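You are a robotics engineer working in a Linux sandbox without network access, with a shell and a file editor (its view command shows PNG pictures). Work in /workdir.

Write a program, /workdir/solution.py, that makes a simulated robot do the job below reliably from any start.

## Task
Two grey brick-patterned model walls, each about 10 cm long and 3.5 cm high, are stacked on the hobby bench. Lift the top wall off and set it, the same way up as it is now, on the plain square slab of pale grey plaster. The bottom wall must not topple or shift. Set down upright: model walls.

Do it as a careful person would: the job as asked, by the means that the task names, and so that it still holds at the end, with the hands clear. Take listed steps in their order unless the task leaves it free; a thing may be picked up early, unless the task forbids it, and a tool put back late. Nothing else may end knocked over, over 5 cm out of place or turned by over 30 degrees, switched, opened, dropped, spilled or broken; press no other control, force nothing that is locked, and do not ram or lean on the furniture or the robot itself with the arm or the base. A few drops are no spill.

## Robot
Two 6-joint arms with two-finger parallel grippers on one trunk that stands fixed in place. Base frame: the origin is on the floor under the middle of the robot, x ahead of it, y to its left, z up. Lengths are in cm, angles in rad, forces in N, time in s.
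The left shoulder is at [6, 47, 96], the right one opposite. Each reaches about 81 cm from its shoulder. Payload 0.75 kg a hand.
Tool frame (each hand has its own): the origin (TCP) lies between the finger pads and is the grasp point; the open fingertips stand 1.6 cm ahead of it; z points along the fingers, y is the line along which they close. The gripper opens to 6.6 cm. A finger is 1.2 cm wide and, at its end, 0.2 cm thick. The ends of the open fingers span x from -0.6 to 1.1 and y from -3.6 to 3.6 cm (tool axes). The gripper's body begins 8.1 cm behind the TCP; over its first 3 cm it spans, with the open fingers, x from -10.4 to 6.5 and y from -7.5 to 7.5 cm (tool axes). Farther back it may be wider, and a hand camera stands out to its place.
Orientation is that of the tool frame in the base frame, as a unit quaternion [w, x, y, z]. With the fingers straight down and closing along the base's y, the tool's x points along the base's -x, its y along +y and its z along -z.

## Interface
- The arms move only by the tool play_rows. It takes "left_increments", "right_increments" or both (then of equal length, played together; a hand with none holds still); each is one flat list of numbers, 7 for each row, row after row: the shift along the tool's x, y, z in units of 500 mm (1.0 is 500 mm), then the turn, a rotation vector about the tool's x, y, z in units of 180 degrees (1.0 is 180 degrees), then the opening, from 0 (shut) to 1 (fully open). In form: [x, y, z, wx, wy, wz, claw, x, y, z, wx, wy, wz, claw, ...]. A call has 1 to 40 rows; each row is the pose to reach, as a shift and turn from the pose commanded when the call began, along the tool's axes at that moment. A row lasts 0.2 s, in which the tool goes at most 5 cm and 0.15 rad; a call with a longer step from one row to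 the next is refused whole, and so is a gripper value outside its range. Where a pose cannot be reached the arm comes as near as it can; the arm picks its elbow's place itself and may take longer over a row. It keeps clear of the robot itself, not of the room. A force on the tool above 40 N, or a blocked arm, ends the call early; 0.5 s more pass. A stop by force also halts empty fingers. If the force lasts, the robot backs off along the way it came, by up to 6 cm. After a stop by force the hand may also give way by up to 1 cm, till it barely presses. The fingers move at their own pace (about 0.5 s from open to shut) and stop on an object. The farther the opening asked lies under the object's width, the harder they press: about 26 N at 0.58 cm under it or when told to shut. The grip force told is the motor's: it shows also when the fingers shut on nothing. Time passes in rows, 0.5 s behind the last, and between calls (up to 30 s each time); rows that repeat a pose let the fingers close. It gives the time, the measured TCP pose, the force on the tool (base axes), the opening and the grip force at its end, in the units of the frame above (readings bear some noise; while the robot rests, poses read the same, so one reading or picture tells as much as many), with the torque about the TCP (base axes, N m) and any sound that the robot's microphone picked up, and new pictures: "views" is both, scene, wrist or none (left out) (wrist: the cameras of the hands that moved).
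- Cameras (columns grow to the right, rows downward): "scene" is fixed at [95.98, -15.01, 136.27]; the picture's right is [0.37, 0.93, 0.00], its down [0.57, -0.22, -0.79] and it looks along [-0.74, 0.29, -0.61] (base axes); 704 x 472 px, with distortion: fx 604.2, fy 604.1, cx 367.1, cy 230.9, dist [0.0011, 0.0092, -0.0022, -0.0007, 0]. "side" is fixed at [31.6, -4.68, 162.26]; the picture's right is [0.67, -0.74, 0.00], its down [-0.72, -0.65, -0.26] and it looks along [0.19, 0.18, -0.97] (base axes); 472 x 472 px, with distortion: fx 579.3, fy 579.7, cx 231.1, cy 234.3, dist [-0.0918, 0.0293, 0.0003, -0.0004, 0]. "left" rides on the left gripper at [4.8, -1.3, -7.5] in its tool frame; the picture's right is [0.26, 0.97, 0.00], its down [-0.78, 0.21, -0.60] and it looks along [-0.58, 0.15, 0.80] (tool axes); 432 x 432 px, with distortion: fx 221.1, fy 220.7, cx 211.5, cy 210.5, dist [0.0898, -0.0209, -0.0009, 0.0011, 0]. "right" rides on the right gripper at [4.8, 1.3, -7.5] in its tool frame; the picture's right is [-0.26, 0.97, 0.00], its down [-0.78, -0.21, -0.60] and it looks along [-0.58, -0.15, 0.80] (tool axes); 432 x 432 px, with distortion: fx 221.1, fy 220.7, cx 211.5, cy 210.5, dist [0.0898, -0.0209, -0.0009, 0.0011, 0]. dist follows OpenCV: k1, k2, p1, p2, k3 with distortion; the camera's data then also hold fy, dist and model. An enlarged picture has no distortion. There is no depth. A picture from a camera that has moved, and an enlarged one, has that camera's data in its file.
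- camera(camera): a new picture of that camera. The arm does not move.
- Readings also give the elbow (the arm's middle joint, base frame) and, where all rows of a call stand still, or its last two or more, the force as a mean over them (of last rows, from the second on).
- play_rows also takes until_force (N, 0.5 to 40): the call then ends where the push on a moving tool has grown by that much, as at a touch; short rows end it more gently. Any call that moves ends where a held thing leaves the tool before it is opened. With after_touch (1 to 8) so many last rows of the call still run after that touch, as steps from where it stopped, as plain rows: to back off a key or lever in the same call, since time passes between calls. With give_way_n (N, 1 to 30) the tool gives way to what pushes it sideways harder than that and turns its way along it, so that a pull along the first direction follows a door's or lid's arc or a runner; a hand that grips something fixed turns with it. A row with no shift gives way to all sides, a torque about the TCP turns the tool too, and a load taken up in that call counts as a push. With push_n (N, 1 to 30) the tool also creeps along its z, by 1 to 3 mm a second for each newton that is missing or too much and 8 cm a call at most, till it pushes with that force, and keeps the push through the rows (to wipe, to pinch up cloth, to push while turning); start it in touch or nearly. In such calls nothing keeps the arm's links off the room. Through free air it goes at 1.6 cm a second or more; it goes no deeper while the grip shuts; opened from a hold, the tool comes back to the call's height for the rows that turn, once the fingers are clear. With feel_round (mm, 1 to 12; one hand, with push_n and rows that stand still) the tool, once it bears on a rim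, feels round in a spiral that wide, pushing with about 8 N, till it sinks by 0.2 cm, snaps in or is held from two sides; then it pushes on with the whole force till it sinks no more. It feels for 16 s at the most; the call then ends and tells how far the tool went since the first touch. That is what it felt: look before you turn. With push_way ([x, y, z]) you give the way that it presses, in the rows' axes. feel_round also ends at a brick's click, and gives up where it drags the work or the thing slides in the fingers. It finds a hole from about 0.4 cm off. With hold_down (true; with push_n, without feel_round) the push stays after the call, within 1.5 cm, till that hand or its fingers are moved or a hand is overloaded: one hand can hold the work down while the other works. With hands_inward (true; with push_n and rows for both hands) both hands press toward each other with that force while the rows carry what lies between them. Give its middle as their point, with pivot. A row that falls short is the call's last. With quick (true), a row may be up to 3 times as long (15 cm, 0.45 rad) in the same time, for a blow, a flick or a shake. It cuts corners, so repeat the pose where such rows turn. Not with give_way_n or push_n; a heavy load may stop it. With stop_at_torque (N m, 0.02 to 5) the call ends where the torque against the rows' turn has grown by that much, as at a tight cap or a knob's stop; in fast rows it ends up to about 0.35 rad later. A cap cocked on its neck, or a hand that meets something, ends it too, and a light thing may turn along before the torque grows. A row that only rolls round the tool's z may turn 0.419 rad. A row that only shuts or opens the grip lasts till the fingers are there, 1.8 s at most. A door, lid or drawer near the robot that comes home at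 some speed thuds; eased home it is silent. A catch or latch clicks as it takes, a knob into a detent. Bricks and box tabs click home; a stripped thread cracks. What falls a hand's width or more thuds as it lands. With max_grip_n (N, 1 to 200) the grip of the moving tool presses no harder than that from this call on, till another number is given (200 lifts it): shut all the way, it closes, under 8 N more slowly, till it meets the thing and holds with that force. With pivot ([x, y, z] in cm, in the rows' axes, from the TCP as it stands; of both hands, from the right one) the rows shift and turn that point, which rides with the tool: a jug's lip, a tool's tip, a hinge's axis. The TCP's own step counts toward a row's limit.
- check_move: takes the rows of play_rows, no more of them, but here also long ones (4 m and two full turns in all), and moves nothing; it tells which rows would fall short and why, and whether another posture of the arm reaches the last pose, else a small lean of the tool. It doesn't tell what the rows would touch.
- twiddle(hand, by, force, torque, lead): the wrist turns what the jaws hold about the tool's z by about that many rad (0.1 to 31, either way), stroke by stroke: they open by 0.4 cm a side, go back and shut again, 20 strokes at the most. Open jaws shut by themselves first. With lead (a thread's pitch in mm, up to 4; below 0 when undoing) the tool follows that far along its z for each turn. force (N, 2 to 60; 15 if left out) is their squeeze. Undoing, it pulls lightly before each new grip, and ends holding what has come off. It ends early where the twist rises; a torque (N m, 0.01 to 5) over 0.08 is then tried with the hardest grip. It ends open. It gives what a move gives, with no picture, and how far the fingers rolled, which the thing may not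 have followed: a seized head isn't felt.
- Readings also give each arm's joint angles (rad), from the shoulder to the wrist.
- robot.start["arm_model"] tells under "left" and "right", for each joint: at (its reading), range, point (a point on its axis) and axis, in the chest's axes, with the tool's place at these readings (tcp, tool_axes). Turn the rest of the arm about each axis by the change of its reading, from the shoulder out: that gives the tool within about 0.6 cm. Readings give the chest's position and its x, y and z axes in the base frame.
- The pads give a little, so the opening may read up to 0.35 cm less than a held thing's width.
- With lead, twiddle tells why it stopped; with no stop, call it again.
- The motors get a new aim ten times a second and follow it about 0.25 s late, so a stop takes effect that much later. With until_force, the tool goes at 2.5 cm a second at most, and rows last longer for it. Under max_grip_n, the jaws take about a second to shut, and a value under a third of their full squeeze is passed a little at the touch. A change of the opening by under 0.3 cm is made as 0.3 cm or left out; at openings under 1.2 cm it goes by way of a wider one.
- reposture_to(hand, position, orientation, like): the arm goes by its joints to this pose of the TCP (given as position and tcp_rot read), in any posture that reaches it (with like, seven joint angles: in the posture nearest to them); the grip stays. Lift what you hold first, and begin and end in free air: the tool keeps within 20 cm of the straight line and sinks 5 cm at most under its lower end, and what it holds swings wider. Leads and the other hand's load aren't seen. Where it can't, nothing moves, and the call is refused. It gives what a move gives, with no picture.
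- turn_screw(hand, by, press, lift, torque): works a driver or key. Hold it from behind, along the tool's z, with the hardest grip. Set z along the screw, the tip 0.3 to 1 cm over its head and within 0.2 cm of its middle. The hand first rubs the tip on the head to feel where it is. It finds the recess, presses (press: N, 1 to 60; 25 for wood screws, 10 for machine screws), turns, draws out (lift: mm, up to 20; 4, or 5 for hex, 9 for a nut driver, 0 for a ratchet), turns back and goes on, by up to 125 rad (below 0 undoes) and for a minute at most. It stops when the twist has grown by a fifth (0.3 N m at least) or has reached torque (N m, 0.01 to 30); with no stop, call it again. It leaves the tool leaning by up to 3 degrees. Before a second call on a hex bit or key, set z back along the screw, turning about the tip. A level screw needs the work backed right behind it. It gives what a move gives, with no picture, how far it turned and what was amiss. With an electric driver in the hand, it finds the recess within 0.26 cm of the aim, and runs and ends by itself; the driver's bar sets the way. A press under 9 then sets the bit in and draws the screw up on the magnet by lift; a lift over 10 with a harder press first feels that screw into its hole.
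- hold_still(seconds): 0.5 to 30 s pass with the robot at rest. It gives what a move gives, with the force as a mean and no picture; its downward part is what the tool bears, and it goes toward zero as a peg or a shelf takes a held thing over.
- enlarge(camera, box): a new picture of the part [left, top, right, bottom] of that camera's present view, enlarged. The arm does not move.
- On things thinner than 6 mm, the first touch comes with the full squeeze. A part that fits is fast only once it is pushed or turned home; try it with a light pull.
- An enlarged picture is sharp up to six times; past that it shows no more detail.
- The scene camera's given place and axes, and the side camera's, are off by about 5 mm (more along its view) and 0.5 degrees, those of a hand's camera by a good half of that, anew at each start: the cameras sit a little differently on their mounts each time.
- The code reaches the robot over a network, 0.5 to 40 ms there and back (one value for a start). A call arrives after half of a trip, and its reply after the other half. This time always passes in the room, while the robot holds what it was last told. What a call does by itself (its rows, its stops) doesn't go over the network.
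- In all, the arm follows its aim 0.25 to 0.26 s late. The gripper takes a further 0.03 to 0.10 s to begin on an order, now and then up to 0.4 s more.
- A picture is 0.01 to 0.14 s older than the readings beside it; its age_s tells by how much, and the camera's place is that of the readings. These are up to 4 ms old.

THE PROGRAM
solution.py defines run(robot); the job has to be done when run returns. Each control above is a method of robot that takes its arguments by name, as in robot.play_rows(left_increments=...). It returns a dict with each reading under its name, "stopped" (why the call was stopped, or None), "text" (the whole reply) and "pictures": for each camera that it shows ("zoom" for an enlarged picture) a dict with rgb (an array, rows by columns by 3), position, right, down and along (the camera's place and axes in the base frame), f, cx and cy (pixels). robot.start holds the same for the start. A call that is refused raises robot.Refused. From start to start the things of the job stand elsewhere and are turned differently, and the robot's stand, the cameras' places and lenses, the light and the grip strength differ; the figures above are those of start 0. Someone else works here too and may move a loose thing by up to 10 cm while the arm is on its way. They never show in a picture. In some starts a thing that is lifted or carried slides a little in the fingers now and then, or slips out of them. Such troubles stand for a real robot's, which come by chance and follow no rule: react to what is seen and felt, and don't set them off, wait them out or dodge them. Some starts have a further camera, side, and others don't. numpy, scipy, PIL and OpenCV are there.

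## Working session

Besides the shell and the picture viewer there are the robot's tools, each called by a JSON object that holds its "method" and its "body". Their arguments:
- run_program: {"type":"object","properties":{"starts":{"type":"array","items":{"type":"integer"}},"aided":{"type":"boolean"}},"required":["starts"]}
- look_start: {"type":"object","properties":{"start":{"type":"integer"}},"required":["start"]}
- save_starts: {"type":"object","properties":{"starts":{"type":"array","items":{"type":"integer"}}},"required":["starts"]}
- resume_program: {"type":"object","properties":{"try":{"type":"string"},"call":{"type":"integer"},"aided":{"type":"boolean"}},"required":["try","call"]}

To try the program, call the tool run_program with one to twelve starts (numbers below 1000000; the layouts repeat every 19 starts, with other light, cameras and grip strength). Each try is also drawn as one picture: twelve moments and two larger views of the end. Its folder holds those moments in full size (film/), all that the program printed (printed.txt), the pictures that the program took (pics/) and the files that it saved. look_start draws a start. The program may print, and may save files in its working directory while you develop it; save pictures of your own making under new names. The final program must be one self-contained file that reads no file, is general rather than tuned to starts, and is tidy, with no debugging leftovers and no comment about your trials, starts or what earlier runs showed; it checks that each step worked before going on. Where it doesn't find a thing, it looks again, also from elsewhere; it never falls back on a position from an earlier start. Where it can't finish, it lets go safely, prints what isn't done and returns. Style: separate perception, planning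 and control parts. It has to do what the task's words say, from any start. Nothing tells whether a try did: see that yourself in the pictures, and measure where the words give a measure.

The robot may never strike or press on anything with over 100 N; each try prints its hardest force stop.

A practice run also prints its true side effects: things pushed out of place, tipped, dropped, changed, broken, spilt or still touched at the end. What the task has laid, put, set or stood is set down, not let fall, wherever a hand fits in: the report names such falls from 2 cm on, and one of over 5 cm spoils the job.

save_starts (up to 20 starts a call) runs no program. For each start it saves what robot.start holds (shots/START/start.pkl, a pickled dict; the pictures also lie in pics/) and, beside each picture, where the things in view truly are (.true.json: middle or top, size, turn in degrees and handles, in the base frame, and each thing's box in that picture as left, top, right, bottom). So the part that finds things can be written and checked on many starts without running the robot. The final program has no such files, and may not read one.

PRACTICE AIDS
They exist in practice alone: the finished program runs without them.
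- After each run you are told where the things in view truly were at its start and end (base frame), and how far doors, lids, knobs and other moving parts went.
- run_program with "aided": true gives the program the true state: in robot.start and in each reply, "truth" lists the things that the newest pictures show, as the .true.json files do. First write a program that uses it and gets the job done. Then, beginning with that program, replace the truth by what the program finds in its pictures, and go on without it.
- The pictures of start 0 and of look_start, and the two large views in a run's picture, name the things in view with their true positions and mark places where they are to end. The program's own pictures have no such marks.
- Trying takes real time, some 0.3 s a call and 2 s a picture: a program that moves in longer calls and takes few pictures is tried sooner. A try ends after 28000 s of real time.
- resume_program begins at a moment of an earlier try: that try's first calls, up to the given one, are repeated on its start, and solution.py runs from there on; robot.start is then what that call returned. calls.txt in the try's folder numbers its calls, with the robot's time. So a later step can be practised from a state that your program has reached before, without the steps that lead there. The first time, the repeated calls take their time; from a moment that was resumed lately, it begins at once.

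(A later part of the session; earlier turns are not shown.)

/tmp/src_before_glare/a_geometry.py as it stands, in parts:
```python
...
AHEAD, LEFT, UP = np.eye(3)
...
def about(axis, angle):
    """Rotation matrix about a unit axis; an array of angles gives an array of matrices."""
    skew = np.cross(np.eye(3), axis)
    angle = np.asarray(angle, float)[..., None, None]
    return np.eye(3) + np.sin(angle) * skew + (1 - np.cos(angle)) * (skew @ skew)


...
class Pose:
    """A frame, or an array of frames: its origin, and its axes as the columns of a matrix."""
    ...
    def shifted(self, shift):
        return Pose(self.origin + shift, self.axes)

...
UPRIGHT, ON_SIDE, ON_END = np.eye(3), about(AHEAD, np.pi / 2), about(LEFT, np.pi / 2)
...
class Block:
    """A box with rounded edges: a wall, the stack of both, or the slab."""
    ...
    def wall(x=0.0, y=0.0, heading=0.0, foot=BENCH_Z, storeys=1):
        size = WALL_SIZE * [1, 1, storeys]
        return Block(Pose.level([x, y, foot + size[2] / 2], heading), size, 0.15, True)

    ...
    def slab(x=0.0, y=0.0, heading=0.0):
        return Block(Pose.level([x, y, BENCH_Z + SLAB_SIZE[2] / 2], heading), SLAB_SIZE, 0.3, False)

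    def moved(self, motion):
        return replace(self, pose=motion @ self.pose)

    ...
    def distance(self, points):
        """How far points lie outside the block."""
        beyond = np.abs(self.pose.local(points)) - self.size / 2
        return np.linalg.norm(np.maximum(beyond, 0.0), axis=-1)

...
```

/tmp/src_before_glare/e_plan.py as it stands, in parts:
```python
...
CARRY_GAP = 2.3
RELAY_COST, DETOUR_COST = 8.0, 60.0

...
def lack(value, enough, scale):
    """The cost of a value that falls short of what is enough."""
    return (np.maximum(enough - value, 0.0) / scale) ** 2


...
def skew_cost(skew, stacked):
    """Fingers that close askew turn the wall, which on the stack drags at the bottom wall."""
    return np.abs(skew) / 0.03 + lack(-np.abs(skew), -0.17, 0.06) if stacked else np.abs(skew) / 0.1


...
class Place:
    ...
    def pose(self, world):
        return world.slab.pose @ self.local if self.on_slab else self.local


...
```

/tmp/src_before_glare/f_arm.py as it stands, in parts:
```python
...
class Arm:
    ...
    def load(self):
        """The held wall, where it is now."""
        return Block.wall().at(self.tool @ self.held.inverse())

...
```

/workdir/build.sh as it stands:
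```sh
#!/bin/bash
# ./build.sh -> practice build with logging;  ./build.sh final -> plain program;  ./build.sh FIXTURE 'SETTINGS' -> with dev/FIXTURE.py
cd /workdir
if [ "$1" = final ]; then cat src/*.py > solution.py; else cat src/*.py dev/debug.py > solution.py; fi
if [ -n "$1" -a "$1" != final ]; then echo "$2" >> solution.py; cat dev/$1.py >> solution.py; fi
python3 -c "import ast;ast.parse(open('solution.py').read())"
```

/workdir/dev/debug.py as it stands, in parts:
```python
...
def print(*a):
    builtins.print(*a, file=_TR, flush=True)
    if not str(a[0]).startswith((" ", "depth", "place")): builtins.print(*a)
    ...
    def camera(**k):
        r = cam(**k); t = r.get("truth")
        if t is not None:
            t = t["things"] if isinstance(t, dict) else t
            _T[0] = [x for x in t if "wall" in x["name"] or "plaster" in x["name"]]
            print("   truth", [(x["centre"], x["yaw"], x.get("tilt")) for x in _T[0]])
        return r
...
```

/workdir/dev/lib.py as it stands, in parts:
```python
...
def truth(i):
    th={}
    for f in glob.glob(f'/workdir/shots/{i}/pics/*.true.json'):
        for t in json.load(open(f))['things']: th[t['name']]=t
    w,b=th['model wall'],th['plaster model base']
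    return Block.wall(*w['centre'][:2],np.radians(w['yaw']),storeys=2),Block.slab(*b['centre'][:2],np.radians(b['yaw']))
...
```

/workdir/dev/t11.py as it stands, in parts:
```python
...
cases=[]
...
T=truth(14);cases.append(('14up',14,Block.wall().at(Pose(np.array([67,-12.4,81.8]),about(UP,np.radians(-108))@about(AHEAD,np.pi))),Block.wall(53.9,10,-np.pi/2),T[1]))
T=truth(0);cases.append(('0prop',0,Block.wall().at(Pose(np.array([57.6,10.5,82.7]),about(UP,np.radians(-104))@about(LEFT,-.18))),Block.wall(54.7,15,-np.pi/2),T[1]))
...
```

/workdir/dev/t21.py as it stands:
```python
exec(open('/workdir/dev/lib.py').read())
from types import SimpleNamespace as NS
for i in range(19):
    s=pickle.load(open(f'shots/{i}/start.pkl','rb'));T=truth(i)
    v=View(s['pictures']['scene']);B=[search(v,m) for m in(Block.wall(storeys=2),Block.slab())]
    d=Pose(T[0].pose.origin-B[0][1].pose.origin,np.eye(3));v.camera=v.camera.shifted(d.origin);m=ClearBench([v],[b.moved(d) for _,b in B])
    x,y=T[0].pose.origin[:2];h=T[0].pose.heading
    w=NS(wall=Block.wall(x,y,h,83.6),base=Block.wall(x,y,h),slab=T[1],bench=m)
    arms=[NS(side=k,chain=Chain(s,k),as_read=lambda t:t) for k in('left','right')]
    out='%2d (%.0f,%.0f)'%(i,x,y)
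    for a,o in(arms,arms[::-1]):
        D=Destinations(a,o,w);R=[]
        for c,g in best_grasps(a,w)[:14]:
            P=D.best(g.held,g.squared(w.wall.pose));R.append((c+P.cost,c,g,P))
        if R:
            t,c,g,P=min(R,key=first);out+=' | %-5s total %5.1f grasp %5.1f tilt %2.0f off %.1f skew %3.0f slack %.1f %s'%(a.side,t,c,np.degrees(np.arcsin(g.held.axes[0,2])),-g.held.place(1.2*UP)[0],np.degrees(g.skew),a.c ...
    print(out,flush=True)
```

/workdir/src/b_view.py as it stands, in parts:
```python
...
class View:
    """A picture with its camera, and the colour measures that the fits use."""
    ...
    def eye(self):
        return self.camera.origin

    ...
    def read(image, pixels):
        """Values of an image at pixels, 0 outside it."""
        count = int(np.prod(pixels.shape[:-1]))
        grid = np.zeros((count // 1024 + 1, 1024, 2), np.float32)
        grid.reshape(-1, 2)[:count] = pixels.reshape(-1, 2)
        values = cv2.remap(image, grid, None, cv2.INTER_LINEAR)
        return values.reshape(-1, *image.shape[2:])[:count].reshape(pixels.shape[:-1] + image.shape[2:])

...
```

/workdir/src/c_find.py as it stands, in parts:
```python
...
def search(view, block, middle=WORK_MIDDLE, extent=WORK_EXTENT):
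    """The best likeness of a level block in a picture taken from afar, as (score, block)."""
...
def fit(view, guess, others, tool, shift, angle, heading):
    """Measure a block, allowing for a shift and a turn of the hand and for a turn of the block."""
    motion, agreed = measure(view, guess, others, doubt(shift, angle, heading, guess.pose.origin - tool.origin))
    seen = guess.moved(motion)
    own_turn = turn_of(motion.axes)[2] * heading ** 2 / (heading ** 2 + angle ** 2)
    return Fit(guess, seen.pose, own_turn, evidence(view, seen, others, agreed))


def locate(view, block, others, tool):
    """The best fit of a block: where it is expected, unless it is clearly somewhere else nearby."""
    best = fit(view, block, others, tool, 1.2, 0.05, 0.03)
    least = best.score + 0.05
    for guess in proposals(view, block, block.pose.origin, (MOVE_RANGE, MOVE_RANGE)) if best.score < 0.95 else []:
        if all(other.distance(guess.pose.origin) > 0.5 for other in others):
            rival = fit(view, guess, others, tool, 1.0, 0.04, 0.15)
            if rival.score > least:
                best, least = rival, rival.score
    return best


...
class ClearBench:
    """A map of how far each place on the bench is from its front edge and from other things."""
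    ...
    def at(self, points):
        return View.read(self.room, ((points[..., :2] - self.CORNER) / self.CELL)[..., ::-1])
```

```bash
cd /workdir && python3 - <<'E'
from dev.ed import sub
sub('src/e_plan.py','''    return np.abs(skew) / 0.03 + lack(-np.abs(skew), -0.17, 0.06) if stacked else np.abs(skew) / 0.1
''','''    angle = np.abs(skew)
    return np.interp(angle, [0.0, 0.07, 0.16, 0.26, 0.53], [0.0, 2.3, 15.0, 22.0, 70.0]) if stacked else angle / 0.1
''')
E
python3 dev/t21.py
```

```text
 0 (55,15) | left  total   1.2 grasp   0.0 tilt 39 off -0.0 skew   0 slack 8.1 slab  | right total 101.8 grasp 100.9 tilt 60 off 2.1 skew -30 slack 1.4 slab 
 1 (52,5) | left  total  25.3 grasp   1.9 tilt 45 off 0.7 skew   0 slack 7.5 slab  | right total   9.4 grasp   6.6 tilt 51 off 0.7 skew   0 slack 2.9 slab 
 2 (62,15) | left  total   6.1 grasp   5.1 tilt 45 off -0.0 skew   2 slack 2.7 slab 
 3 (58,11) | left  total   5.1 grasp   1.8 tilt 42 off -0.0 skew   0 slack 4.0 slab  | right total  95.7 grasp  94.9 tilt 60 off 1.4 skew -30 slack 1.3 slab 
 4 (58,7) | left  total  24.0 grasp   4.0 tilt 48 off -0.0 skew   0 slack 3.1 relay | right total  42.9 grasp  41.1 tilt 60 off 1.4 skew -15 slack 1.9 slab 
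 5 (67,15) | left  total  36.9 grasp  33.2 tilt 57 off 0.7 skew  15 slack 2.3 slab 
 6 (54,15) | left  total  18.8 grasp   0.3 tilt 33 off -0.0 skew   0 slack 8.0 relay | right total  81.1 grasp  80.9 tilt 60 off 2.1 skew -24 slack 1.5 slab 
 7 (58,5) | left  total  28.6 grasp   5.9 tilt 51 off -0.0 skew   0 slack 2.6 relay | right total  33.8 grasp  32.2 tilt 60 off 0.7 skew -12 slack 2.0 slab 
 8 (58,16) | left  total  22.1 grasp   0.8 tilt 42 off -0.0 skew   0 slack 5.7 relay
 9 (63,15) | left  total  36.1 grasp   8.5 tilt 51 off -0.0 skew   4 slack 2.5 relay
10 (58,13) | left  total  19.5 grasp   1.4 tilt 42 off -0.0 skew   0 slack 4.6 relay
11 (58,24) | left  total   3.2 grasp   0.2 tilt 42 off -0.0 skew   0 slack 7.5 slab 
12 (58,3) | left  total  28.7 grasp   7.5 tilt 51 off -0.0 skew   4 slack 2.9 relay | right total  26.6 grasp  26.1 tilt 60 off 1.4 skew  -6 slack 1.8 slab 
13 (58,5) | left  total  25.8 grasp   5.9 tilt 51 off -0.0 skew   0 slack 2.6 relay | right total  32.3 grasp  32.2 tilt 60 off 0.7 skew -12 slack 2.0 slab 
14 (54,10) | left  total  21.4 grasp   0.3 tilt 36 off -0.0 skew   0 slack 6.4 relay | right total  31.9 grasp  31.3 tilt 60 off 0.7 skew -12 slack 2.2 slab 
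15 (58,13) | left  total   2.9 grasp   1.4 tilt 42 off -0.0 skew   0 slack 4.6 slab 
16 (63,10) | left  total  35.7 grasp  18.0 tilt 54 off 0.7 skew   6 slack 2.0 relay
17 (58,15) | left  total  20.0 grasp   1.0 tilt 42 off -0.0 skew   0 slack 5.3 relay
18 (54,10) | left  total  19.9 grasp   0.3 tilt 36 off -0.0 skew   0 slack 6.5 relay | right total  30.2 grasp  29.9 tilt 60 off 1.4 skew  -6 slack 1.5 slab 
```

```bash
cd /workdir && python3 - <<'E'
from dev.ed import sub
sub('src/e_plan.py','[0.0, 0.07, 0.16, 0.26, 0.53], [0.0, 2.3, 15.0, 22.0, 70.0]','[0.0, 0.07, 0.2, 0.26, 0.53], [0.0, 2.3, 18.0, 22.0, 70.0]')
sub('src/e_plan.py','RELAY_COST, DETOUR_COST = 8.0, 60.0','RELAY_COST, DETOUR_COST = 5.0, 60.0')
E
python3 dev/t21.py | cut -c1-170; ./build.sh moved 'MODES=["late","late-blind","late","relay"]; NO_SIDE=True'
```

```text
 0 (55,15) | left  total   1.2 grasp   0.0 tilt 39 off -0.0 skew   0 slack 8.1 slab  | right total 101.8 grasp 100.9 tilt 60 off 2.1 skew -30 slack 1.4 slab 
 1 (52,5) | left  total  25.3 grasp   1.9 tilt 45 off 0.7 skew   0 slack 7.5 slab  | right total   9.4 grasp   6.6 tilt 51 off 0.7 skew   0 slack 2.9 slab 
 2 (62,15) | left  total   6.1 grasp   5.1 tilt 45 off -0.0 skew   2 slack 2.7 slab 
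 3 (58,11) | left  total   5.1 grasp   1.8 tilt 42 off -0.0 skew   0 slack 4.0 slab  | right total  95.7 grasp  94.9 tilt 60 off 1.4 skew -30 slack 1.3 slab 
 4 (58,7) | left  total  21.0 grasp   4.0 tilt 48 off -0.0 skew   0 slack 3.1 relay | right total  42.9 grasp  41.1 tilt 60 off 1.4 skew -15 slack 1.9 slab 
 5 (67,15) | left  total  36.9 grasp  33.2 tilt 57 off 0.7 skew  15 slack 2.3 slab 
 6 (54,15) | left  total  15.8 grasp   0.3 tilt 33 off -0.0 skew   0 slack 8.0 relay | right total  81.1 grasp  80.9 tilt 60 off 2.1 skew -24 slack 1.5 slab 
 7 (58,5) | left  total  25.6 grasp   5.9 tilt 51 off -0.0 skew   0 slack 2.6 relay | right total  33.9 grasp  32.3 tilt 60 off 0.7 skew -12 slack 2.0 slab 
 8 (58,16) | left  total  19.1 grasp   0.8 tilt 42 off -0.0 skew   0 slack 5.7 relay
 9 (63,15) | left  total  33.1 grasp   8.5 tilt 51 off -0.0 skew   4 slack 2.5 relay
10 (58,13) | left  total  16.5 grasp   1.4 tilt 42 off -0.0 skew   0 slack 4.6 relay
11 (58,24) | left  total   3.2 grasp   0.2 tilt 42 off -0.0 skew   0 slack 7.5 slab 
12 (58,3) | left  total  25.7 grasp   7.5 tilt 51 off -0.0 skew   4 slack 2.9 relay | right total  25.9 grasp  25.4 tilt 60 off 1.4 skew  -6 slack 1.8 slab 
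13 (58,5) | left  total  22.8 grasp   5.9 tilt 51 off -0.0 skew   0 slack 2.6 relay | right total  32.5 grasp  32.3 tilt 60 off 0.7 skew -12 slack 2.0 slab 
14 (54,10) | left  total  18.4 grasp   0.3 tilt 36 off -0.0 skew   0 slack 6.4 relay | right total  31.1 grasp  30.4 tilt 60 off 0.7 skew  -9 slack 1.6 slab 
15 (58,13) | left  total   2.9 grasp   1.4 tilt 42 off -0.0 skew   0 slack 4.6 slab 
16 (63,10) | left  total  32.0 grasp  17.3 tilt 54 off 0.7 skew   6 slack 2.0 relay
17 (58,15) | left  total  17.0 grasp   1.0 tilt 42 off -0.0 skew   0 slack 5.3 relay
18 (54,10) | left  total  16.9 grasp   0.3 tilt 36 off -0.0 skew   0 slack 6.5 relay | right total  29.2 grasp  28.9 tilt 60 off 0.7 skew  -9 slack 1.7 slab 
```

{"method": "run_program", "body": {"starts": [338,342,343,344,345,346,347,348,349,350,351,352]}}

```text
start 338: the program ran to its end; ended at 93 s after 51 calls; force stops 0; side effects: none; picture: runs/030_start338/film.png
truly, at the start (base frame, cm): model wall middle [58.0, 12.8, 85.4], turned -90.0 degrees; plaster model base middle [55.4, 0.0, 80.9], turned 177.0 degrees; model wall middle [58.0, 12.8, 81.8], turned -90.0 degrees
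truly, at the end (base frame, cm): model wall middle [55.8, 0.0, 83.6], turned -22.0 degrees; plaster model base middle [55.4, 0.0, 80.9], turned 177.0 degrees; model wall middle [58.0, 12.8, 81.8], turned -90.0 degrees
FIXTURE slab believed [ 55.73 -10.27] instead of [55.64 -0.6 ] mode late cameras ['scene']
Setback: the slab is not where it should be.
leg: left span 2.2 tilt 42 off -0.0 skew 0 | slid 0.4 cm 3 deg
The top wall stands on the slab.

start 342: the program ran to its end; ended at 65 s after 47 calls; force stops 0; side effects: none; picture: runs/030_start342/film.png
truly, at the start (base frame, cm): model wall middle [54.7, 15.0, 85.4], turned -90.0 degrees; plaster model base middle [54.9, 0.8, 80.9], turned -88.0 degrees; model wall middle [54.7, 15.0, 81.8], turned -90.0 degrees; rechargeable battery middle [77.4, 34.5, 83.0], turned -90.0 degrees; rechargeable battery middle [77.4, 38.5, 83.0], turned -90.0 degrees; rechargeable battery middle [77.4, 42.5, 83.0], turned -90.0 degrees; owl figure middle [80.0, 23.0, 82.9], turned -90.0 degrees; rechargeable battery middle [77.4, 46.5, 83.0], turned -90.0 degrees; robot figure middle [80.0, 16.5, 83.0], turned -90.0 degrees; battery rack middle [79.5, 40.5, 80.9], turned -90.0 degrees; alkaline battery middle [81.6, 38.5, 83.0], turned -90.0 degrees; print tray middle [80.0, 16.5, 80.6], turned -90.0 degrees; alkaline battery middle [81.6, 42.5, 83.0], turned -90.0 degrees
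truly, at the end (base frame, cm): model wall middle [54.8, 0.7, 83.6], turned -58.0 degrees; plaster model base middle [54.9, 0.8, 80.9], turned -88.0 degrees; model wall middle [54.7, 15.0, 81.8], turned -90.0 degrees
FIXTURE slab believed [52.75 -2.92] instead of [54.85 -0.55] mode late cameras ['scene']
leg: left span 2.2 tilt 39 off -0.0 skew 0 | slid 0.6 cm 2 deg
The top wall stands on the slab.

start 343: the program ran to its end; ended at 79 s after 49 calls; force stops 0; side effects: none; picture: runs/030_start343/film.png
truly, at the start (base frame, cm): model wall middle [51.9, 5.0, 85.4], turned -90.0 degrees; plaster model base middle [62.9, -4.4, 80.9], turned 16.0 degrees; model wall middle [51.9, 5.0, 81.8], turned -90.0 degrees
truly, at the end (base frame, cm): model wall middle [63.1, -4.4, 83.6], turned -130.0 degrees; plaster model base middle [62.9, -4.4, 80.9], turned 16.0 degrees; model wall middle [51.9, 5.0, 81.8], turned -90.0 degrees; dice tower middle [57.5, 69.5, 88.5], turned 0.0 degrees
leg: right span 2.2 tilt 51 off -0.0 skew 0 | slid 0.1 cm 1 deg
The top wall stands on the slab.

start 344: the program ran to its end; ended at 91 s after 54 calls; force stops 0; side effects: none; picture: runs/030_start344/film.png
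truly, at the start (base frame, cm): model wall middle [61.7, 15.0, 85.4], turned -90.0 degrees; plaster model base middle [53.5, 0.2, 80.9], turned 146.0 degrees; model wall middle [61.7, 15.0, 81.8], turned -90.0 degrees; dice tower middle [57.5, 79.5, 88.5], turned 0.0 degrees; nickel middle [52.9, 98.5, 80.5], turned 111.0 degrees; quarter middle [56.5, 97.9, 80.5], turned 19.0 degrees; dime middle [54.3, 102.9, 80.5], turned 44.0 degrees; quarter middle [52.7, 105.9, 80.5], turned -23.0 degrees; coin dish middle [55.5, 103.5, 80.6], turned -90.0 degrees; arcade token middle [58.1, 101.3, 80.5], turned -48.0 degrees
truly, at the end (base frame, cm): model wall middle [53.6, 0.0, 83.6], turned -15.0 degrees; plaster model base middle [53.5, 0.2, 80.9], turned 146.0 degrees; model wall middle [61.7, 15.0, 81.8], turned -89.0 degrees
FIXTURE slab believed [57.78 -1.15] instead of [53.03  1.39] mode late cameras ['scene']
Setback: the slab is not where it should be.
leg: left span 2.2 tilt 51 off -0.0 skew 4 | slid 1.4 cm 5 deg
Setback: the wall is not where it should be.
The top wall stands on the slab.

start 345: the program ran to its end; ended at 74 s after 43 calls; force stops 0; side effects: none; picture: runs/030_start345/film.png
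truly, at the start (base frame, cm): model wall middle [58.0, 11.2, 85.4], turned -90.0 degrees; plaster model base middle [56.6, -2.8, 80.9], turned -87.0 degrees; model wall middle [58.0, 11.2, 81.8], turned -90.0 degrees; dice tower middle [57.5, 84.5, 88.5], turned 0.0 degrees
truly, at the end (base frame, cm): model wall middle [56.7, -3.0, 83.6], turned -43.0 degrees; plaster model base middle [56.6, -2.8, 80.9], turned -87.0 degrees; model wall middle [58.0, 11.2, 81.8], turned -90.0 degrees
FIXTURE slab believed [52.58 -7.6 ] instead of [56.02 -2.97] mode late-blind cameras ['scene']
leg: left span 2.2 tilt 42 off -0.0 skew 0 | slid 0.1 cm 1 deg
The top wall stands on the slab.

start 346: the program ran to its end; ended at 125 s after 78 calls; force stops 0; side effects: none; picture: runs/030_start346/film.png
truly, at the start (base frame, cm): model wall middle [58.0, 7.0, 85.4], turned -90.0 degrees; plaster model base middle [65.1, -11.2, 80.9], turned -129.0 degrees; model wall middle [58.0, 7.0, 81.8], turned -90.0 degrees
truly, at the end (base frame, cm): model wall middle [65.3, -11.0, 83.6], turned -152.0 degrees; plaster model base middle [65.1, -11.2, 80.9], turned -129.0 degrees; model wall middle [58.0, 7.0, 81.8], turned -90.0 degrees
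truly, parts that move: battery tester slider slides from 0 (shut) to 30 (open) mm: 0 at the start, 0 to 0 on the way, 0 at the end
FIXTURE slab believed [65.47 -3.85] instead of [ 64.89 -11.14] mode late cameras ['scene']
moved ['slab']
leg: left span 2.2 tilt 48 off -0.0 skew 0 | slid 1.4 cm 2 deg
leg: right span 2.2 tilt 42 off -0.0 skew -9 | slid 0.2 cm 1 deg
The top wall stands on the slab.

start 347: the program ran to its end; ended at 71 s after 42 calls; force stops 0; side effects: none; picture: runs/030_start347/film.png
truly, at the start (base frame, cm): model wall middle [67.2, 15.0, 85.4], turned -90.0 degrees; plaster model base middle [58.6, -2.8, 80.9], turned 174.0 degrees; model wall middle [67.2, 15.0, 81.8], turned -90.0 degrees; art brush middle [75.0, -18.5, 80.5], turned -82.0 degrees; die middle [77.5, -8.0, 80.8], turned -50.0 degrees; die middle [78.5, -3.0, 80.8], turned -70.0 degrees; die middle [77.5, 2.0, 80.8], turned -90.0 degrees
truly, at the end (base frame, cm): model wall middle [58.9, -2.8, 83.6], turned -62.0 degrees; plaster model base middle [58.6, -2.8, 80.9], turned 174.0 degrees; model wall middle [67.3, 15.0, 81.8], turned -88.0 degrees
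leg: left span 2.2 tilt 60 off 0.7 skew 15 | slid 0.3 cm 2 deg
The top wall stands on the slab.

start 348: the program ran to its end; ended at 122 s after 76 calls; force stops 0; side effects: none; picture: runs/030_start348/film.png
truly, at the start (base frame, cm): model wall middle [53.9, 15.0, 85.4], turned -90.0 degrees; plaster model base middle [55.9, -15.6, 80.9], turned 87.0 degrees; model wall middle [53.9, 15.0, 81.8], turned -90.0 degrees; dice tower middle [57.5, 79.5, 88.5], turned 0.0 degrees; nickel middle [52.9, 98.5, 80.5], turned 111.0 degrees; quarter middle [56.5, 97.9, 80.5], turned 19.0 degrees; dime middle [54.3, 102.9, 80.5], turned 44.0 degrees; art brush middle [75.0, -18.5, 80.5], turned -82.0 degrees; game cartridge middle [70.8, 85.0, 84.2], turned -90.0 degrees; arcade token middle [58.1, 101.3, 80.5], turned -48.0 degrees; coin dish middle [55.5, 103.5, 80.6], turned -90.0 degrees; quarter middle [52.7, 105.9, 80.5], turned -23.0 degrees
truly, at the end (base frame, cm): model wall middle [56.3, -15.5, 83.6], turned -114.0 degrees; plaster model base middle [55.9, -15.6, 80.9], turned 87.0 degrees; model wall middle [53.9, 15.0, 81.8], turned -90.0 degrees
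FIXTURE slab believed [57.68 -9.61] instead of [ 55.92 -16.85] mode late cameras ['scene']
moved ['slab']
leg: left span 2.2 tilt 36 off -0.0 skew 0 | slid 0.1 cm 1 deg
leg: right span 2.2 tilt 45 off -0.0 skew -9 | slid 0.3 cm 2 deg
The top wall stands on the slab.

start 349: the program ran to its end; ended at 136 s after 63 calls; force stops 0; side effects: model wall tipped; picture: runs/030_start349/film.png
truly, at the start (base frame, cm): model wall middle [58.0, 5.0, 85.4], turned -90.0 degrees; plaster model base middle [63.1, -8.8, 80.9], turned -94.0 degrees; model wall middle [58.0, 5.0, 81.8], turned -90.0 degrees
truly, at the end (base frame, cm): model wall middle [55.7, -8.3, 81.1], turned -84.0 degrees; plaster model base middle [63.1, -8.8, 80.9], turned -94.0 degrees; model wall middle [58.0, 5.0, 81.8], turned -90.0 degrees
FIXTURE slab believed [ 53.61 -10.27] instead of [63.52 -9.42] mode late-blind cameras ['scene']
leg: left span 2.2 tilt 48 off 0.7 skew 0 | slid 0.3 cm 4 deg
STOP stopped in row 6 (right hand): the held thing left the tool; the commanded pose is now the measured one slack 5.1 w 0.0
Setback: stopped in row 6 (right hand): the held thing left the tool; the commanded pose is now the measured one.
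fallen 1.06 (array([55.88, -9.13, 81.1 ]), array([-0.,  1., -0.]))
top side: like 0.96 z [1.   0.07 0.  ] rolls 1
Not done: the top wall does not stand on the slab, since no arm can take the wall where it is.

start 350: the program ran to its end; ended at 124 s after 77 calls; force stops 0; side effects: none; picture: runs/030_start350/film.png
truly, at the start (base frame, cm): model wall middle [58.0, 16.1, 85.4], turned -90.0 degrees; plaster model base middle [65.9, -8.0, 80.9], turned 100.0 degrees; model wall middle [58.0, 16.1, 81.8], turned -90.0 degrees
truly, at the end (base frame, cm): model wall middle [65.9, -8.0, 83.6], turned -137.0 degrees; plaster model base middle [65.9, -8.0, 80.9], turned 100.0 degrees; model wall middle [58.0, 16.1, 81.8], turned -90.0 degrees
FIXTURE slab believed [ 60.13 -14.77] instead of [64.21 -7.74] mode late cameras ['scene']
leg: left span 2.2 tilt 42 off -0.0 skew 0 | slid 0.2 cm 1 deg
moved ['slab']
leg: right span 2.2 tilt 45 off -0.0 skew -12 | slid 0.2 cm 1 deg
The top wall stands on the slab.

start 351: the program ran to its end; ended at 133 s after 86 calls; force stops 0; side effects: none; picture: runs/030_start351/film.png
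truly, at the start (base frame, cm): model wall middle [63.0, 14.8, 85.4], turned -90.0 degrees; plaster model base middle [60.6, -15.4, 80.9], turned 33.0 degrees; model wall middle [63.0, 14.8, 81.8], turned -90.0 degrees
truly, at the end (base frame, cm): model wall middle [60.8, -15.3, 83.6], turned -133.0 degrees; plaster model base middle [60.6, -15.4, 80.9], turned 33.0 degrees; model wall middle [63.0, 14.8, 81.8], turned -90.0 degrees
leg: left span 2.2 tilt 51 off 0.7 skew 4 | slid 0.3 cm 3 deg
FIXTURE wall believed [58.83  1.47] instead of [55.64 -2.34] mode relay cameras ['scene']
Setback: the wall has been moved.
leg: right span 2.2 tilt 45 off -0.0 skew -19 | slid 0.1 cm 1 deg
The top wall stands on the slab.

start 352: the program ran to its end; ended at 124 s after 76 calls; force stops 0; side effects: none; picture: runs/030_start352/film.png
truly, at the start (base frame, cm): model wall middle [58.0, 12.7, 85.4], turned -90.0 degrees; plaster model base middle [58.1, -12.4, 80.9], turned -3.0 degrees; model wall middle [58.0, 12.7, 81.8], turned -90.0 degrees; dice tower middle [57.5, 89.5, 88.5], turned 0.0 degrees
truly, at the end (base frame, cm): model wall middle [58.4, -12.4, 83.6], turned -117.0 degrees; plaster model base middle [58.1, -12.4, 80.9], turned -3.0 degrees; model wall middle [58.0, 12.7, 81.8], turned -90.0 degrees; teal gamepad right thumb stick middle [71.0, -50.6, 83.7], turned to -0.0 degrees (shut 0.0, open 20.0); teal gamepad left thumb stick middle [71.9, -47.1, 83.7], turned to -0.0 degrees (shut 0.0, open 20.0); badge middle [58.5, -68.7, 80.7], turned -90.0 degrees
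truly, parts that move: teal gamepad left thumb stick turns from 0 (shut) to 20 (open) degrees: -0 at the start, -0 to -0 on the way, -0 at the end; teal gamepad right thumb stick turns from 0 (shut) to 20 (open) degrees: -0 at the start, -0 to -0 on the way, -0 at the end; orange gamepad left thumb stick turns from 0 (shut) to 20 (open) degrees: -0 at the start, -0 to -0 on the way, -0 at the end; orange gamepad right thumb stick turns from 0 (shut) to 20 (open) degrees: -0 at the start, -0 to -0 on the way, -0 at the end
FIXTURE slab believed [54.   -7.47] instead of [ 55.3  -14.34] mode late cameras ['scene']
leg: left span 2.2 tilt 42 off -0.0 skew 0 | slid 0.1 cm 1 deg
leg: right span 2.2 tilt 42 off -0.0 skew -9 | slid 0.2 cm 2 deg
The top wall stands on the slab.
```

```bash
cd /workdir && grep -v "^   search" runs/030_start349/trace.txt | tail -40 | cut -c1-210; echo; grep -v "^   search" runs/030_start344/trace.txt | tail -28 | cut -c1-190
```

```text
     evidence 1.04
     flex right [0.04 0.   0.06] [ 4.53 -0.42  1.08] q [ 0.78  1.18 -1.66] True
  grasp right span 2.2 tilt 42 off -0.0 skew -9
  t=81.1 right rows 7 at [ 51.36 -10.29  82.52] err [-0.11 -0.06 -0.18] dq [-1  3  2  1  3 -2] way [ 1  1 -1  1 -1  1] mid [  2 -26  -8   5  -3   5] slack 5.6 F [-21.3, -12.0, 5.1] w 6.59 
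  t=82.2 right rows 1 at [ 51.52 -10.14  82.66] err [ 0.05  0.09 -0.03] dq [ 0  3 -2  4 -2  5] way [ 1 -1 -1  1 -1  1] mid [  2 -28  -6   3  -1   2] slack 5.6 F [1.3, -0.9, -7.4] w 6.59 
   measure#21 wall shift [-0.06  0.04  0.09] turn [-0.44  0.12 -0.21] agreed 0.70
     evidence 0.82
     flex right [ 0.1  -0.    0.13] [ 4.54 -0.83  0.8 ] q [ 0.81  1.13 -1.63] True
  t=83.9 right rows 1 at [ 51.46 -10.18  82.52] err [ 0.05  0.   -0.17] dq [ 1  4 -4 -6 -2  2] way [ 1 -1 -1 -1 -1  1] mid [  1 -31  -4   7  -1   0] slack 5.6 F [1.0, -1.0, -7.4] w 6.59 
  t=85.0 right rows 1 at [ 51.28 -10.05  82.78] err [-0.13  0.13  0.09] dq [ 2 -3  5  5 -2  2] way [ 1 -1  1  1  1 -1] mid [  0 -28  -8   4   0  -2] slack 5.6 F [20.3, 10.6, -7.7] w 6.59 
  t=86.1 right rows 1 at [ 51.34 -10.14  82.77] err [-0.07  0.04  0.08] dq [ 2 -3  2 -4 -1 -4] way [-1  1 -1 -1  1 -1] mid [ -2 -26 -10   7   1   1] slack 5.6 F [-23.7, -10.8, 3.1] w 6.59 
  t=87.4 grip 3.828318530717959: width 3.82 force 0.0 at [ 51.33 -10.11  82.78]
  t=88.8 grip 0.0: width 2.12 force 23.9 at [ 51.41 -10.15  82.78]
  t=90.7 right rows 5 at [ 51.55 -10.18  85.02] err [ 0.14 -0.03 -0.06] dq [-2  4 -4  3 -1  4] way [-1 -1 -1 -1  1  1] mid [  0 -29  -7   5   2  -2] slack 5.4 F [-2.5, -0.6, -9.0] w 2.12 
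   measure#22 wall shift [-0.03 -0.08 -0.01] turn [0.24 0.29 2.06] agreed 0.75
  place 2.1034137763169296 True [63.33 -9.88 83.6 ] 36.0
  t=93.5 right rows 20 at [53.2  -9.42 87.81] err [-9.56  0.88  0.72] dq [  -75   -17    10   563   541 -1214] way [-1 -1 -1 -1  1  1] mid [  0 -29  -7   5   2  -2] slack 4.9 F [-2.2, 0.4, -0.5] w 0.0 stopped i
STOP stopped in row 6 (right hand): the held thing left the tool; the commanded pose is now the measured one slack 5.1 w 0.0
Setback: stopped in row 6 (right hand): the held thing left the tool; the commanded pose is now the measured one.
  t=94.2 sync right moved [-0.04 -0.01 -0.  ] None
  t=95.7 grip 6.6: width 6.59 force 0.0 at [53.18 -9.41 87.85]
  t=97.8 right rows 6 at [ 53.04 -11.61  93.73] err [-0.13 -0.15 -0.27] dq [-1  2  4 -1  5 -8] way [-1 -1 -1 -1  1  1] mid [  1 -30 -10   6  -2   4] slack 4.8 F [-3.0, -0.6, -9.7] w 6.59 
  t=100.0 right rows 6 at [ 53.2  -17.57  94.04] err [0.12 0.05 0.32] dq [ 0 -2 -6  0  1  9] way [-1 -1  1  1  1 -1] mid [  1 -28  -5   6  -3  -3] slack 7.0 F [25.6, 10.2, -2.6] w 6.59 
   measure#23 wall shift [ 1.99 -1.26 -0.87] turn [-1.92 -2.46  1.88] agreed 0.77
     evidence 0.78
   measure#24 wall shift [-0.38  1.28 -0.89] turn [-1.26 -0.99  1.93] agreed 0.76
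     evidence 0.77
   measure#25 wall shift [ 0.21 -0.29 -0.31] turn [-0.14 -0.04 -2.52] agreed 0.51
     evidence 0.63
  t=102.6 right rows 1 at [ 53.2  -17.79  94.89] err [-0.    0.09 -0.11] dq [ 1  4 -2  3  0 -3] way [-1 -1 -1 -1  1  1] mid [  0 -31  -4   4  -3  -1] slack 6.8 F [-2.6, -0.1, -9.7] w 6.59 
  t=108.3 right rows 24 at [ 32.9  -42.01 106.72] err [-0.12 -0.    0.71] dq [ -3 -22  -3   6  -3  -7] way [-1 -1  1 -1  1  1] mid [  3 -14  -2   0  -1   5] slack 19.5 F [14.6, 3.7, 5.3] w 6.59 
   measure#26 wall shift [-0.16  0.02 -0.53] turn [-0.18  0.    0.14] agreed 0.90
     evidence 0.97
   measure#27 slab shift [ 0.09  0.3  -0.06] turn [ 0.08 -0.09  2.16] agreed 0.92
     evidence 0.99
fallen 1.06 (array([55.88, -9.13, 81.1 ]), array([-0.,  1., -0.]))
   relief 0.98 [-0.   -0.    0.98]
top side: like 0.96 z [1.   0.07 0.  ] rolls 1
Not done: the top wall does not stand on the slab, since no arm can take the wall where it is.
  t=136.3 grip 6.6: width 6.59 force 0.1 at [ 32.61 -42.15 106.72]

  t=71.3 grip 6.6: width 6.6 force 0.1 at [53.55  1.96 85.69]
  t=73.7 left rows 7 at [50.73  2.85 89.24] err [ 0.09  0.13 -0.45] dq [-2  8 -3  2  3  0] way [ 1 -1  1  1  1  1] mid [  1 -24 -11  -1   0  -1] slack 7.3 F [10.7, -13.0, -6.1] w 6.6 
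  t=76.2 left rows 8 at [44.06  4.62 94.4 ] err [0.11 0.05 0.16] dq [-3 -3  0  4 -4 -9] way [ 1 -1  1 -1  1  1] mid [  4 -22 -11  -4   3   6] slack 11.3 F [10.3, -16.3, -3.1] w 6.6 
   measure#21 wall shift [ 0.55 -0.13  0.4 ] turn [-0.47 -1.09  0.32] agreed 0.83
     evidence 0.87
   measure#22 wall shift [ 0.88 -0.5  -0.26] turn [0.16 0.06 6.57] agreed 0.33
     evidence 0.58
   measure#23 wall shift [-0.33  0.18  0.05] turn [ 0.56 -0.52 -0.94] agreed 0.27
     evidence 0.52
   measure#24 wall shift [-1.98  1.99 -0.95] turn [-2.62  1.74 53.06] agreed 0.90
     evidence 0.96
Setback: the wall is not where it should be.
  t=79.4 grip 6.6: width 6.6 force 0.1 at [43.95  4.58 94.44]
  t=81.5 left rows 6 at [38.    6.   94.67] err [-0.14 -0.09  0.23] dq [ 5 -2 -3 -1  7  7] way [ 1 -1  1 -1  1  1] mid [  0 -20  -9  -4  -2   0] slack 15.2 F [6.1, -8.1, -5.0] w 6.6 
   measure#25 wall shift [ 0.57 -0.22  1.01] turn [-0.64 -1.36  0.15] agreed 0.74
     evidence 0.81
   measure#26 wall shift [0.09 0.01 0.26] turn [ 0.12 -0.2   1.29] agreed 0.73
     evidence 0.76
   measure#27 wall shift [-0.02  0.07 -0.08] turn [-0.18  0.38 -1.51] agreed 0.72
     evidence 0.80
   measure#28 wall shift [-0.6   1.14 -2.39] turn [0.84 2.84 6.5 ] agreed 0.52
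     evidence 0.70
   measure#29 wall shift [ 0.58 -0.35  0.92] turn [-0.64 -0.74  2.54] agreed 0.25
     evidence 0.43
     flex left [ 0.4  -0.09  0.38] [ 2.92  1.03 -4.49] q [-0.91  0.84  1.37] True
  t=85.2 left rows 1 at [37.84  6.06 95.06] err [ 0.14 -0.01  0.06] dq [-3 -1  2 -6 -6  2] way [ 1 -1 -1  1  1 -1] mid [  2 -19 -10   1   2  -1] slack 15.1 F [0.5, 0.2, -7.5] w 6.6 
  t=90.9 left rows 24 at [ 32.83  41.98 106.62] err [-0.18 -0.02  0.61] dq [  1 -14  -7   3   8   2] way [-1 -1  1  1  1 -1] mid [ 2 -8 -5 -1 -3 -2] slack 19.4 F [10.2, -3.9, 2.9] w 6.6 
The top wall stands on the slab.
```

View /workdir/runs/030_start349/film.png

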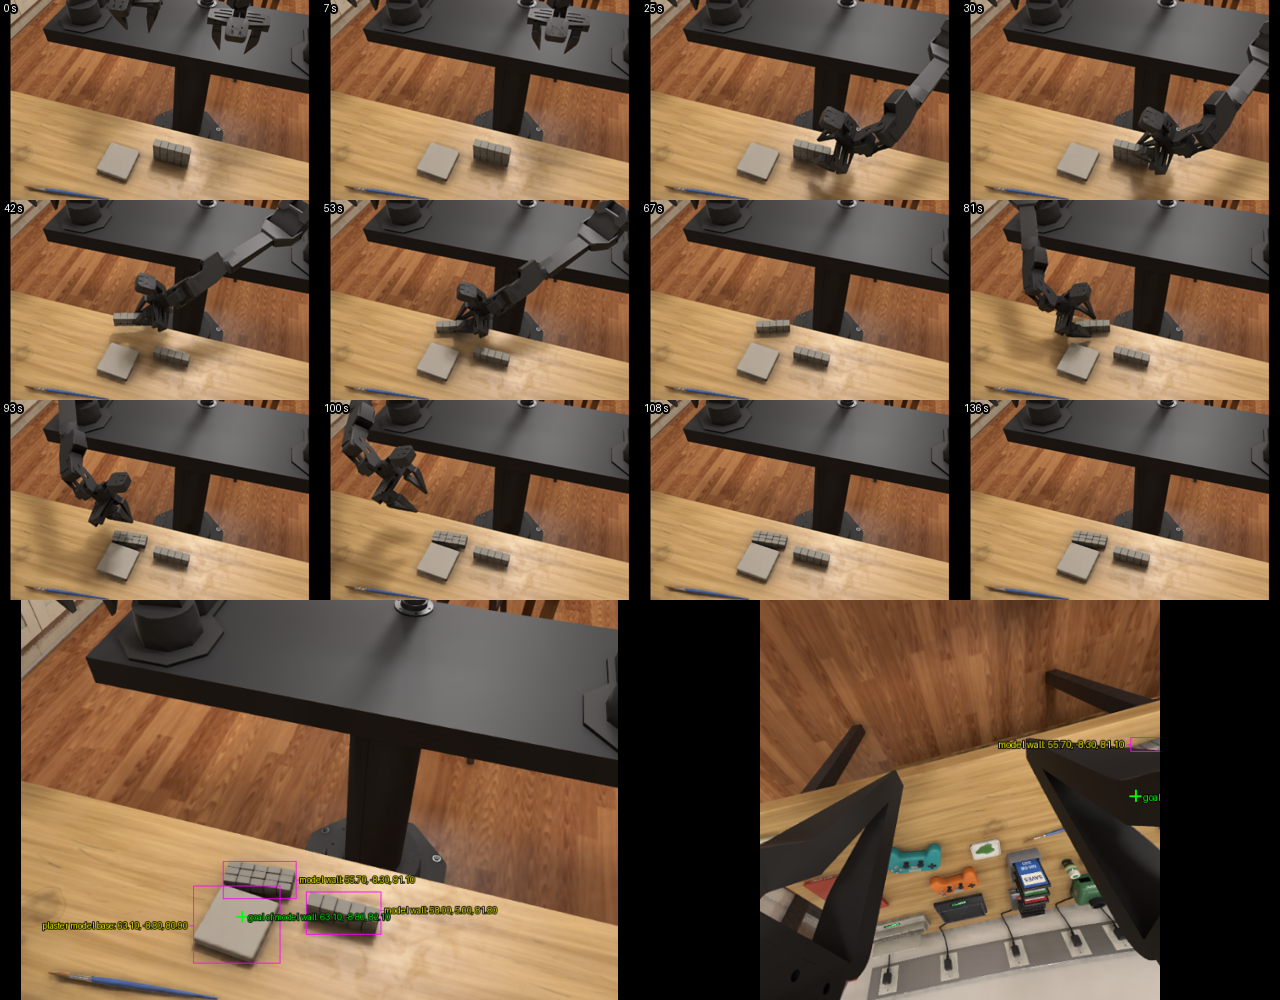

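```bash
cd /workdir && ls -d runs/*_start* | wc -l; grep -l "held thing left\|not in the fingers" runs/*/trace.txt runs/*/printed.txt 2>/dev/null | cut -d/ -f2 | sort -u | tr '\n' ' '; echo; for f in $(grep -l "held thing left" runs/*/trace.txt); do echo == $f; grep -B4 -m1 "^STOP.*held thing left" $f | grep -v search | cut -c1-150; done; cat dev/t11.py
```

```text
172
013_start54 013_start70 016_start12 030_start349 
== runs/013_start54/trace.txt
  t=40.7 left rows 1 at [53.92 -0.43 86.5 ] err [ 0.03 -0.11  0.03] dq [ 1  3 -8 -4  2  3] way [ 1 -1  1  1 -1 -1] mid [ -1 -29  -8   8   5  -1] slack
   measure#14 wall shift [-0.02  0.   -0.13] turn [ 0.27  0.26 -0.23] agreed 0.75
  t=41.9 left rows 1 at [53.95 -0.41 86.65] err [ 0.06 -0.09  0.55] dq [  1  -2 -20 -29  17  30] way [ 1 -1  1  1 -1 -1] mid [ -1 -29  -8   8   5  -1]
STOP stopped in row 1 (left hand): the held thing left the tool; the commanded pose is now the measured one slack 5.3 w 0.0
== runs/013_start70/trace.txt
  place 0.27709946913433736 True [ 62.12 -19.09  83.6 ] 59.99999999999999
  t=35.8 right rows 28 at [59.64 -7.02 88.51] err [-1.6  13.7   1.95] dq [ 226  124 -320 -225  -16  320] way [-1 -1 -1 -1  1  1] mid [  1 -30  -9   7 
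STOP stopped in row 14 (right hand): the held thing left the tool; the commanded pose is now the measured one slack 7.3 w 0.0
== runs/016_start12/trace.txt
  place 10.666766576192748 False [ 55.  -10.8  85. ] -97.5
  t=94.8 right rows 14 at [56.77 -7.39 90.72] err [3.19 3.2  1.65] dq [-220   27 -269 1059 -125  959] way [ 1 -1 -1 -1  1  1] mid [ -1 -32  -5  11  -2
STOP stopped in row 6 (right hand): the held thing left the tool; the commanded pose is now the measured one slack 5.7 w 0.0
== runs/030_start349/trace.txt
  t=90.7 right rows 5 at [ 51.55 -10.18  85.02] err [ 0.14 -0.03 -0.06] dq [-2  4 -4  3 -1  4] way [-1 -1 -1 -1  1  1] mid [  0 -29  -7   5   2  -2] s
   measure#22 wall shift [-0.03 -0.08 -0.01] turn [0.24 0.29 2.06] agreed 0.75
  place 2.1034137763169296 True [63.33 -9.88 83.6 ] 36.0
  t=93.5 right rows 20 at [53.2  -9.42 87.81] err [-9.56  0.88  0.72] dq [  -75   -17    10   563   541 -1214] way [-1 -1 -1 -1  1  1] mid [  0 -29  -
STOP stopped in row 6 (right hand): the held thing left the tool; the commanded pose is now the measured one slack 5.1 w 0.0
exec(open('/workdir/dev/lib.py').read())
from types import SimpleNamespace as NS
cases=[]
for name,o,B in gathered():
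    t=o['wall'];tilt=t.get('tilt') or 0;i=int(name.split('.')[0])
    if t['centre'][2]>84.5: continue
    base=max([x for x in o['truth'] if 'wall' in x['name']],key=lambda x:np.linalg.norm(np.subtract(x['centre'],t['centre']))); sl=[x for x in o['truth'] if 'plaster' in x['name']][0]
    A=about(UP,np.radians(t['yaw']))@(about(AHEAD,np.radians(tilt)) if tilt>45 else UPRIGHT)
    cases.append((name,i,Block.wall().at(Pose(np.array(t['centre'],float),A)),Block.wall(*base['centre'][:2],np.radians(base['yaw'])),Block.slab(*sl['centre'][:2],np.radians(sl['yaw']))))
T=truth(14);cases.append(('14up',14,Block.wall().at(Pose(np.array([67,-12.4,81.8]),about(UP,np.radians(-108))@about(AHEAD,np.pi))),Block.wall(53.9,10,-np.pi/2),T[1]))
T=truth(0);cases.append(('0prop',0,Block.wall().at(Pose(np.array([57.6,10.5,82.7]),about(UP,np.radians(-104))@about(LEFT,-.18))),Block.wall(54.7,15,-np.pi/2),T[1]))
sel=sys.argv[1:]
for name,i,wall,base,slab in cases:
    if sel and name not in sel: continue
    s=pickle.load(open(f'shots/{i}/start.pkl','rb'));m=pickle.load(open(f'/tmp/bench{i}.pkl','rb'))
    w=NS(wall=wall,base=base,slab=slab,bench=m)
    arms=[NS(side=k,chain=Chain(s,k),as_read=lambda t:t) for k in('left','right')]
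    gap=[b.distance(wall.lattice(9)).min() for b in (base,slab)]
    t0=time.time();out=f'{name} {wall.pose.origin} h {np.degrees(wall.pose.heading):.0f} rolls {quarter_rolls(wall.pose)} gaps {np.array(gap)} grasps {[len(best_grasps(a,w)) for a in arms]}'
    for leg in range(5):
        g=choose_grasp(arms,w)
        if g is None: out+=' NONE';break
        o=arms[g.arm is arms[0]];H=g.held;P=Destinations(g.arm,o,w).best(H,g.squared(w.wall.pose));c,p=P.cost,P.pose(w)
        out+=f' | {g.arm.side[0]} sk {np.degrees(g.skew):.0f} op {getattr(g,"opening",6.6):.1f} c {c:.0f}'
        w.wall=w.wall.at(p)
        if P.on_slab:break
    print(out,'%.1fs'%(time.time()-t0))
```

```bash
cd /workdir && ls /tmp/bench0.pkl; rm -f /tmp/bench*.pkl; cat > dev/t22.py <<'E'
exec(open('/workdir/dev/lib.py').read())
for i in range(19):
    s=pickle.load(open(f'shots/{i}/start.pkl','rb'));T=truth(i)
    v=View(s['pictures']['scene']);B=[search(v,m) for m in(Block.wall(storeys=2),Block.slab())]
    d=Pose(T[0].pose.origin-B[0][1].pose.origin,np.eye(3));v.camera=v.camera.shifted(d.origin);m=ClearBench([v],[b.moved(d) for _,b in B])
    pickle.dump(m,open(f'/tmp/bench{i}.pkl','wb'))
E
python3 dev/t22.py; python3 - <<'E'
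from dev.ed import sub
sub('dev/t11.py',"sel=sys.argv[1:]","T=truth(7);cases.append(('349',7,Block.wall().at(Pose(np.array([55.7,-8.3,81.1]),about(UP,np.radians(-84))@ON_SIDE)),Block.wall(58,5,-np.pi/2),T[1]))\nsel=sys.argv[1:]")
E
python3 dev/t11.py
```

```text
/tmp/bench0.pkl
10.0 [64.2 11.  81.8] h -101 rolls 2 gaps [ 3.6 14.1] grasps [14, 0] | l sk 24 op 6.6 c 14 | r sk -12 op 6.6 c 2 5.7s
12.0 [51.8  4.  81.1] h -96 rolls 1 gaps [ 3.18 16.42] grasps [44, 44] | r sk -19 op 6.6 c 8 | r sk 0 op 6.6 c 2 8.9s
13.0 [48.7  3.  81.1] h -40 rolls 1 gaps [ 3.15 16.29] grasps [44, 0] | l sk 0 op 6.6 c 68 | l sk 0 op 6.6 c 20 | r sk -9 op 6.6 c 0 12.0s
13.1 [49.   4.8 81.8] h -48 rolls 0 gaps [ 3.68 18.  ] grasps [44, 25] | r sk -30 op 6.6 c 0 1.7s
14.0 [57.5  4.5 81.8] h -85 rolls 0 gaps [1.6  4.17] grasps [0, 12] | r sk -24 op 6.6 c 1 0.1s
14.1 [59.6 -1.3 82.8] h -134 rolls 0 gaps [7.26 0.  ] grasps [0, 44] | r sk 0 op 6.6 c 1 0.1s
16.0 [57.2  7.7 81.1] h -72 rolls 1 gaps [ 2.04 18.4 ] grasps [44, 0] | l sk 9 op 6.6 c 67 | l sk 0 op 6.6 c 17 | r sk -12 op 6.6 c 1 13.1s
17.0 [52.7 13.  81.1] h -71 rolls 1 gaps [ 1.86 16.96] grasps [44, 0] | l sk 6 op 6.6 c 68 | l sk 0 op 6.6 c 17 | r sk -15 op 6.6 c 1 11.0s
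17.1 [52.9 15.3 81.1] h -131 rolls 1 gaps [ 0.8  20.44] grasps [44, 3] | l sk 0 op 6.6 c 10 | r sk 0 op 6.6 c 3 8.5s
17.2 [50.9 -2.1 81.1] h -100 rolls 1 gaps [8.82 9.1 ] grasps [44, 44] | r sk 0 op 6.6 c 8 | r sk 0 op 6.6 c 2 11.9s
17.3 [57.5 -9.3 82.2] h -18 rolls 1 gaps [16.86  0.  ] grasps [17, 44] | r sk 4 op 6.6 c 8 | r sk 0 op 6.6 c 2 11.6s
18.0 [60.6  7.9 81.1] h -139 rolls 1 gaps [ 1.26 12.56] grasps [0, 0] NONE 0.1s
18.1 [55.  -1.3 81.1] h 150 rolls 1 gaps [3.48 4.16] grasps [44, 44] | l sk -15 op 6.6 c 9 | r sk 0 op 6.6 c 2 8.5s
18.2 [58.8  2.3 81.1] h 25 rolls 1 gaps [3.67 8.86] grasps [30, 38] | r sk 15 op 6.6 c 9 | r sk 0 op 6.6 c 2 10.8s
2.0 [57.3 11.6 81.1] h -105 rolls 1 gaps [1.23 1.76] grasps [4, 0] | l sk 30 op 6.6 c 8 | l sk 0 op 6.6 c 2 4.8s
4.1 [54.7  1.1 81.8] h -87 rolls 0 gaps [1.17 7.16] grasps [10, 27] | r sk -2 op 6.6 c 2 1.0s
4.2 [ 64.5 -12.   83.6] h -160 rolls 0 gaps [12.25  0.  ] grasps [0, 44] | r sk 0 op 6.6 c 2 0.1s
4.3 [ 64.7 -11.6  83.6] h -156 rolls 0 gaps [11.58  0.  ] grasps [0, 44] | r sk 0 op 6.6 c 2 0.1s
7.0 [64.2  1.3 81.1] h -133 rolls 1 gaps [1.14 0.63] grasps [0, 0] NONE 0.1s
8.0 [52.3 15.8 81.1] h -79 rolls 1 gaps [ 2.09 16.58] grasps [45, 0] | l sk 12 op 6.6 c 68 | l sk 0 op 6.6 c 19 | r sk -12 op 6.6 c 4 11.0s
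9.0 [59.1 12.3 81.1] h -96 rolls 1 gaps [ 0.63 16.39] grasps [0, 0] NONE 0.1s
14up [ 67.  -12.4  81.8] h -108 rolls 2 gaps [17.54  2.62] grasps [0, 29] | r sk -24 op 6.6 c 10 | r sk 0 op 6.6 c 1 5.1s
0prop [57.6 10.5 82.7] h -104 rolls 0 gaps [0.57 0.02] grasps [0, 0] NONE 0.1s
349 [55.7 -8.3 81.1] h -84 rolls 1 gaps [3.14 0.3 ] grasps [0, 0] NONE 0.1s
```

```bash
cd /workdir && python3 - <<'E'
from dev.ed import sub
sub('src/c_find.py','''        if all(other.distance(guess.pose.origin) > 0.5 for other in others):
            rival = fit(view, guess, others, tool, 1.0, 0.04, 0.15)
            if rival.score > least:
                best, least = rival, rival.score
''','''        rival = fit(view, guess, others, tool, 1.0, 0.04, 0.15)
        if rival.score > least and all(other.distance(rival.seen.origin) > 1.2 for other in others):
            best, least = rival, rival.score
''')
E
cat > dev/score.py <<'E'
"""summary of runs:  score.py NNN"""
import sys,glob,re,os
for d in sorted(glob.glob(f'/workdir/runs/{sys.argv[1]}_start*')):
    t=open(d+'/trace.txt').read()
    ev=[float(x) for x in re.findall(r'evidence ([\d.]+)\n     flex',t)]
    print(os.path.basename(d),'setbacks',t.count('Setback'),'stops',t.count('\nSTOP'),'min evidence %.2f'%min(ev or[0]),'max slide',max([float(x) for x in re.findall(r'slid ([\d.]+)',t)] or[0]))
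E
./build.sh
```

```text
(no output)
```

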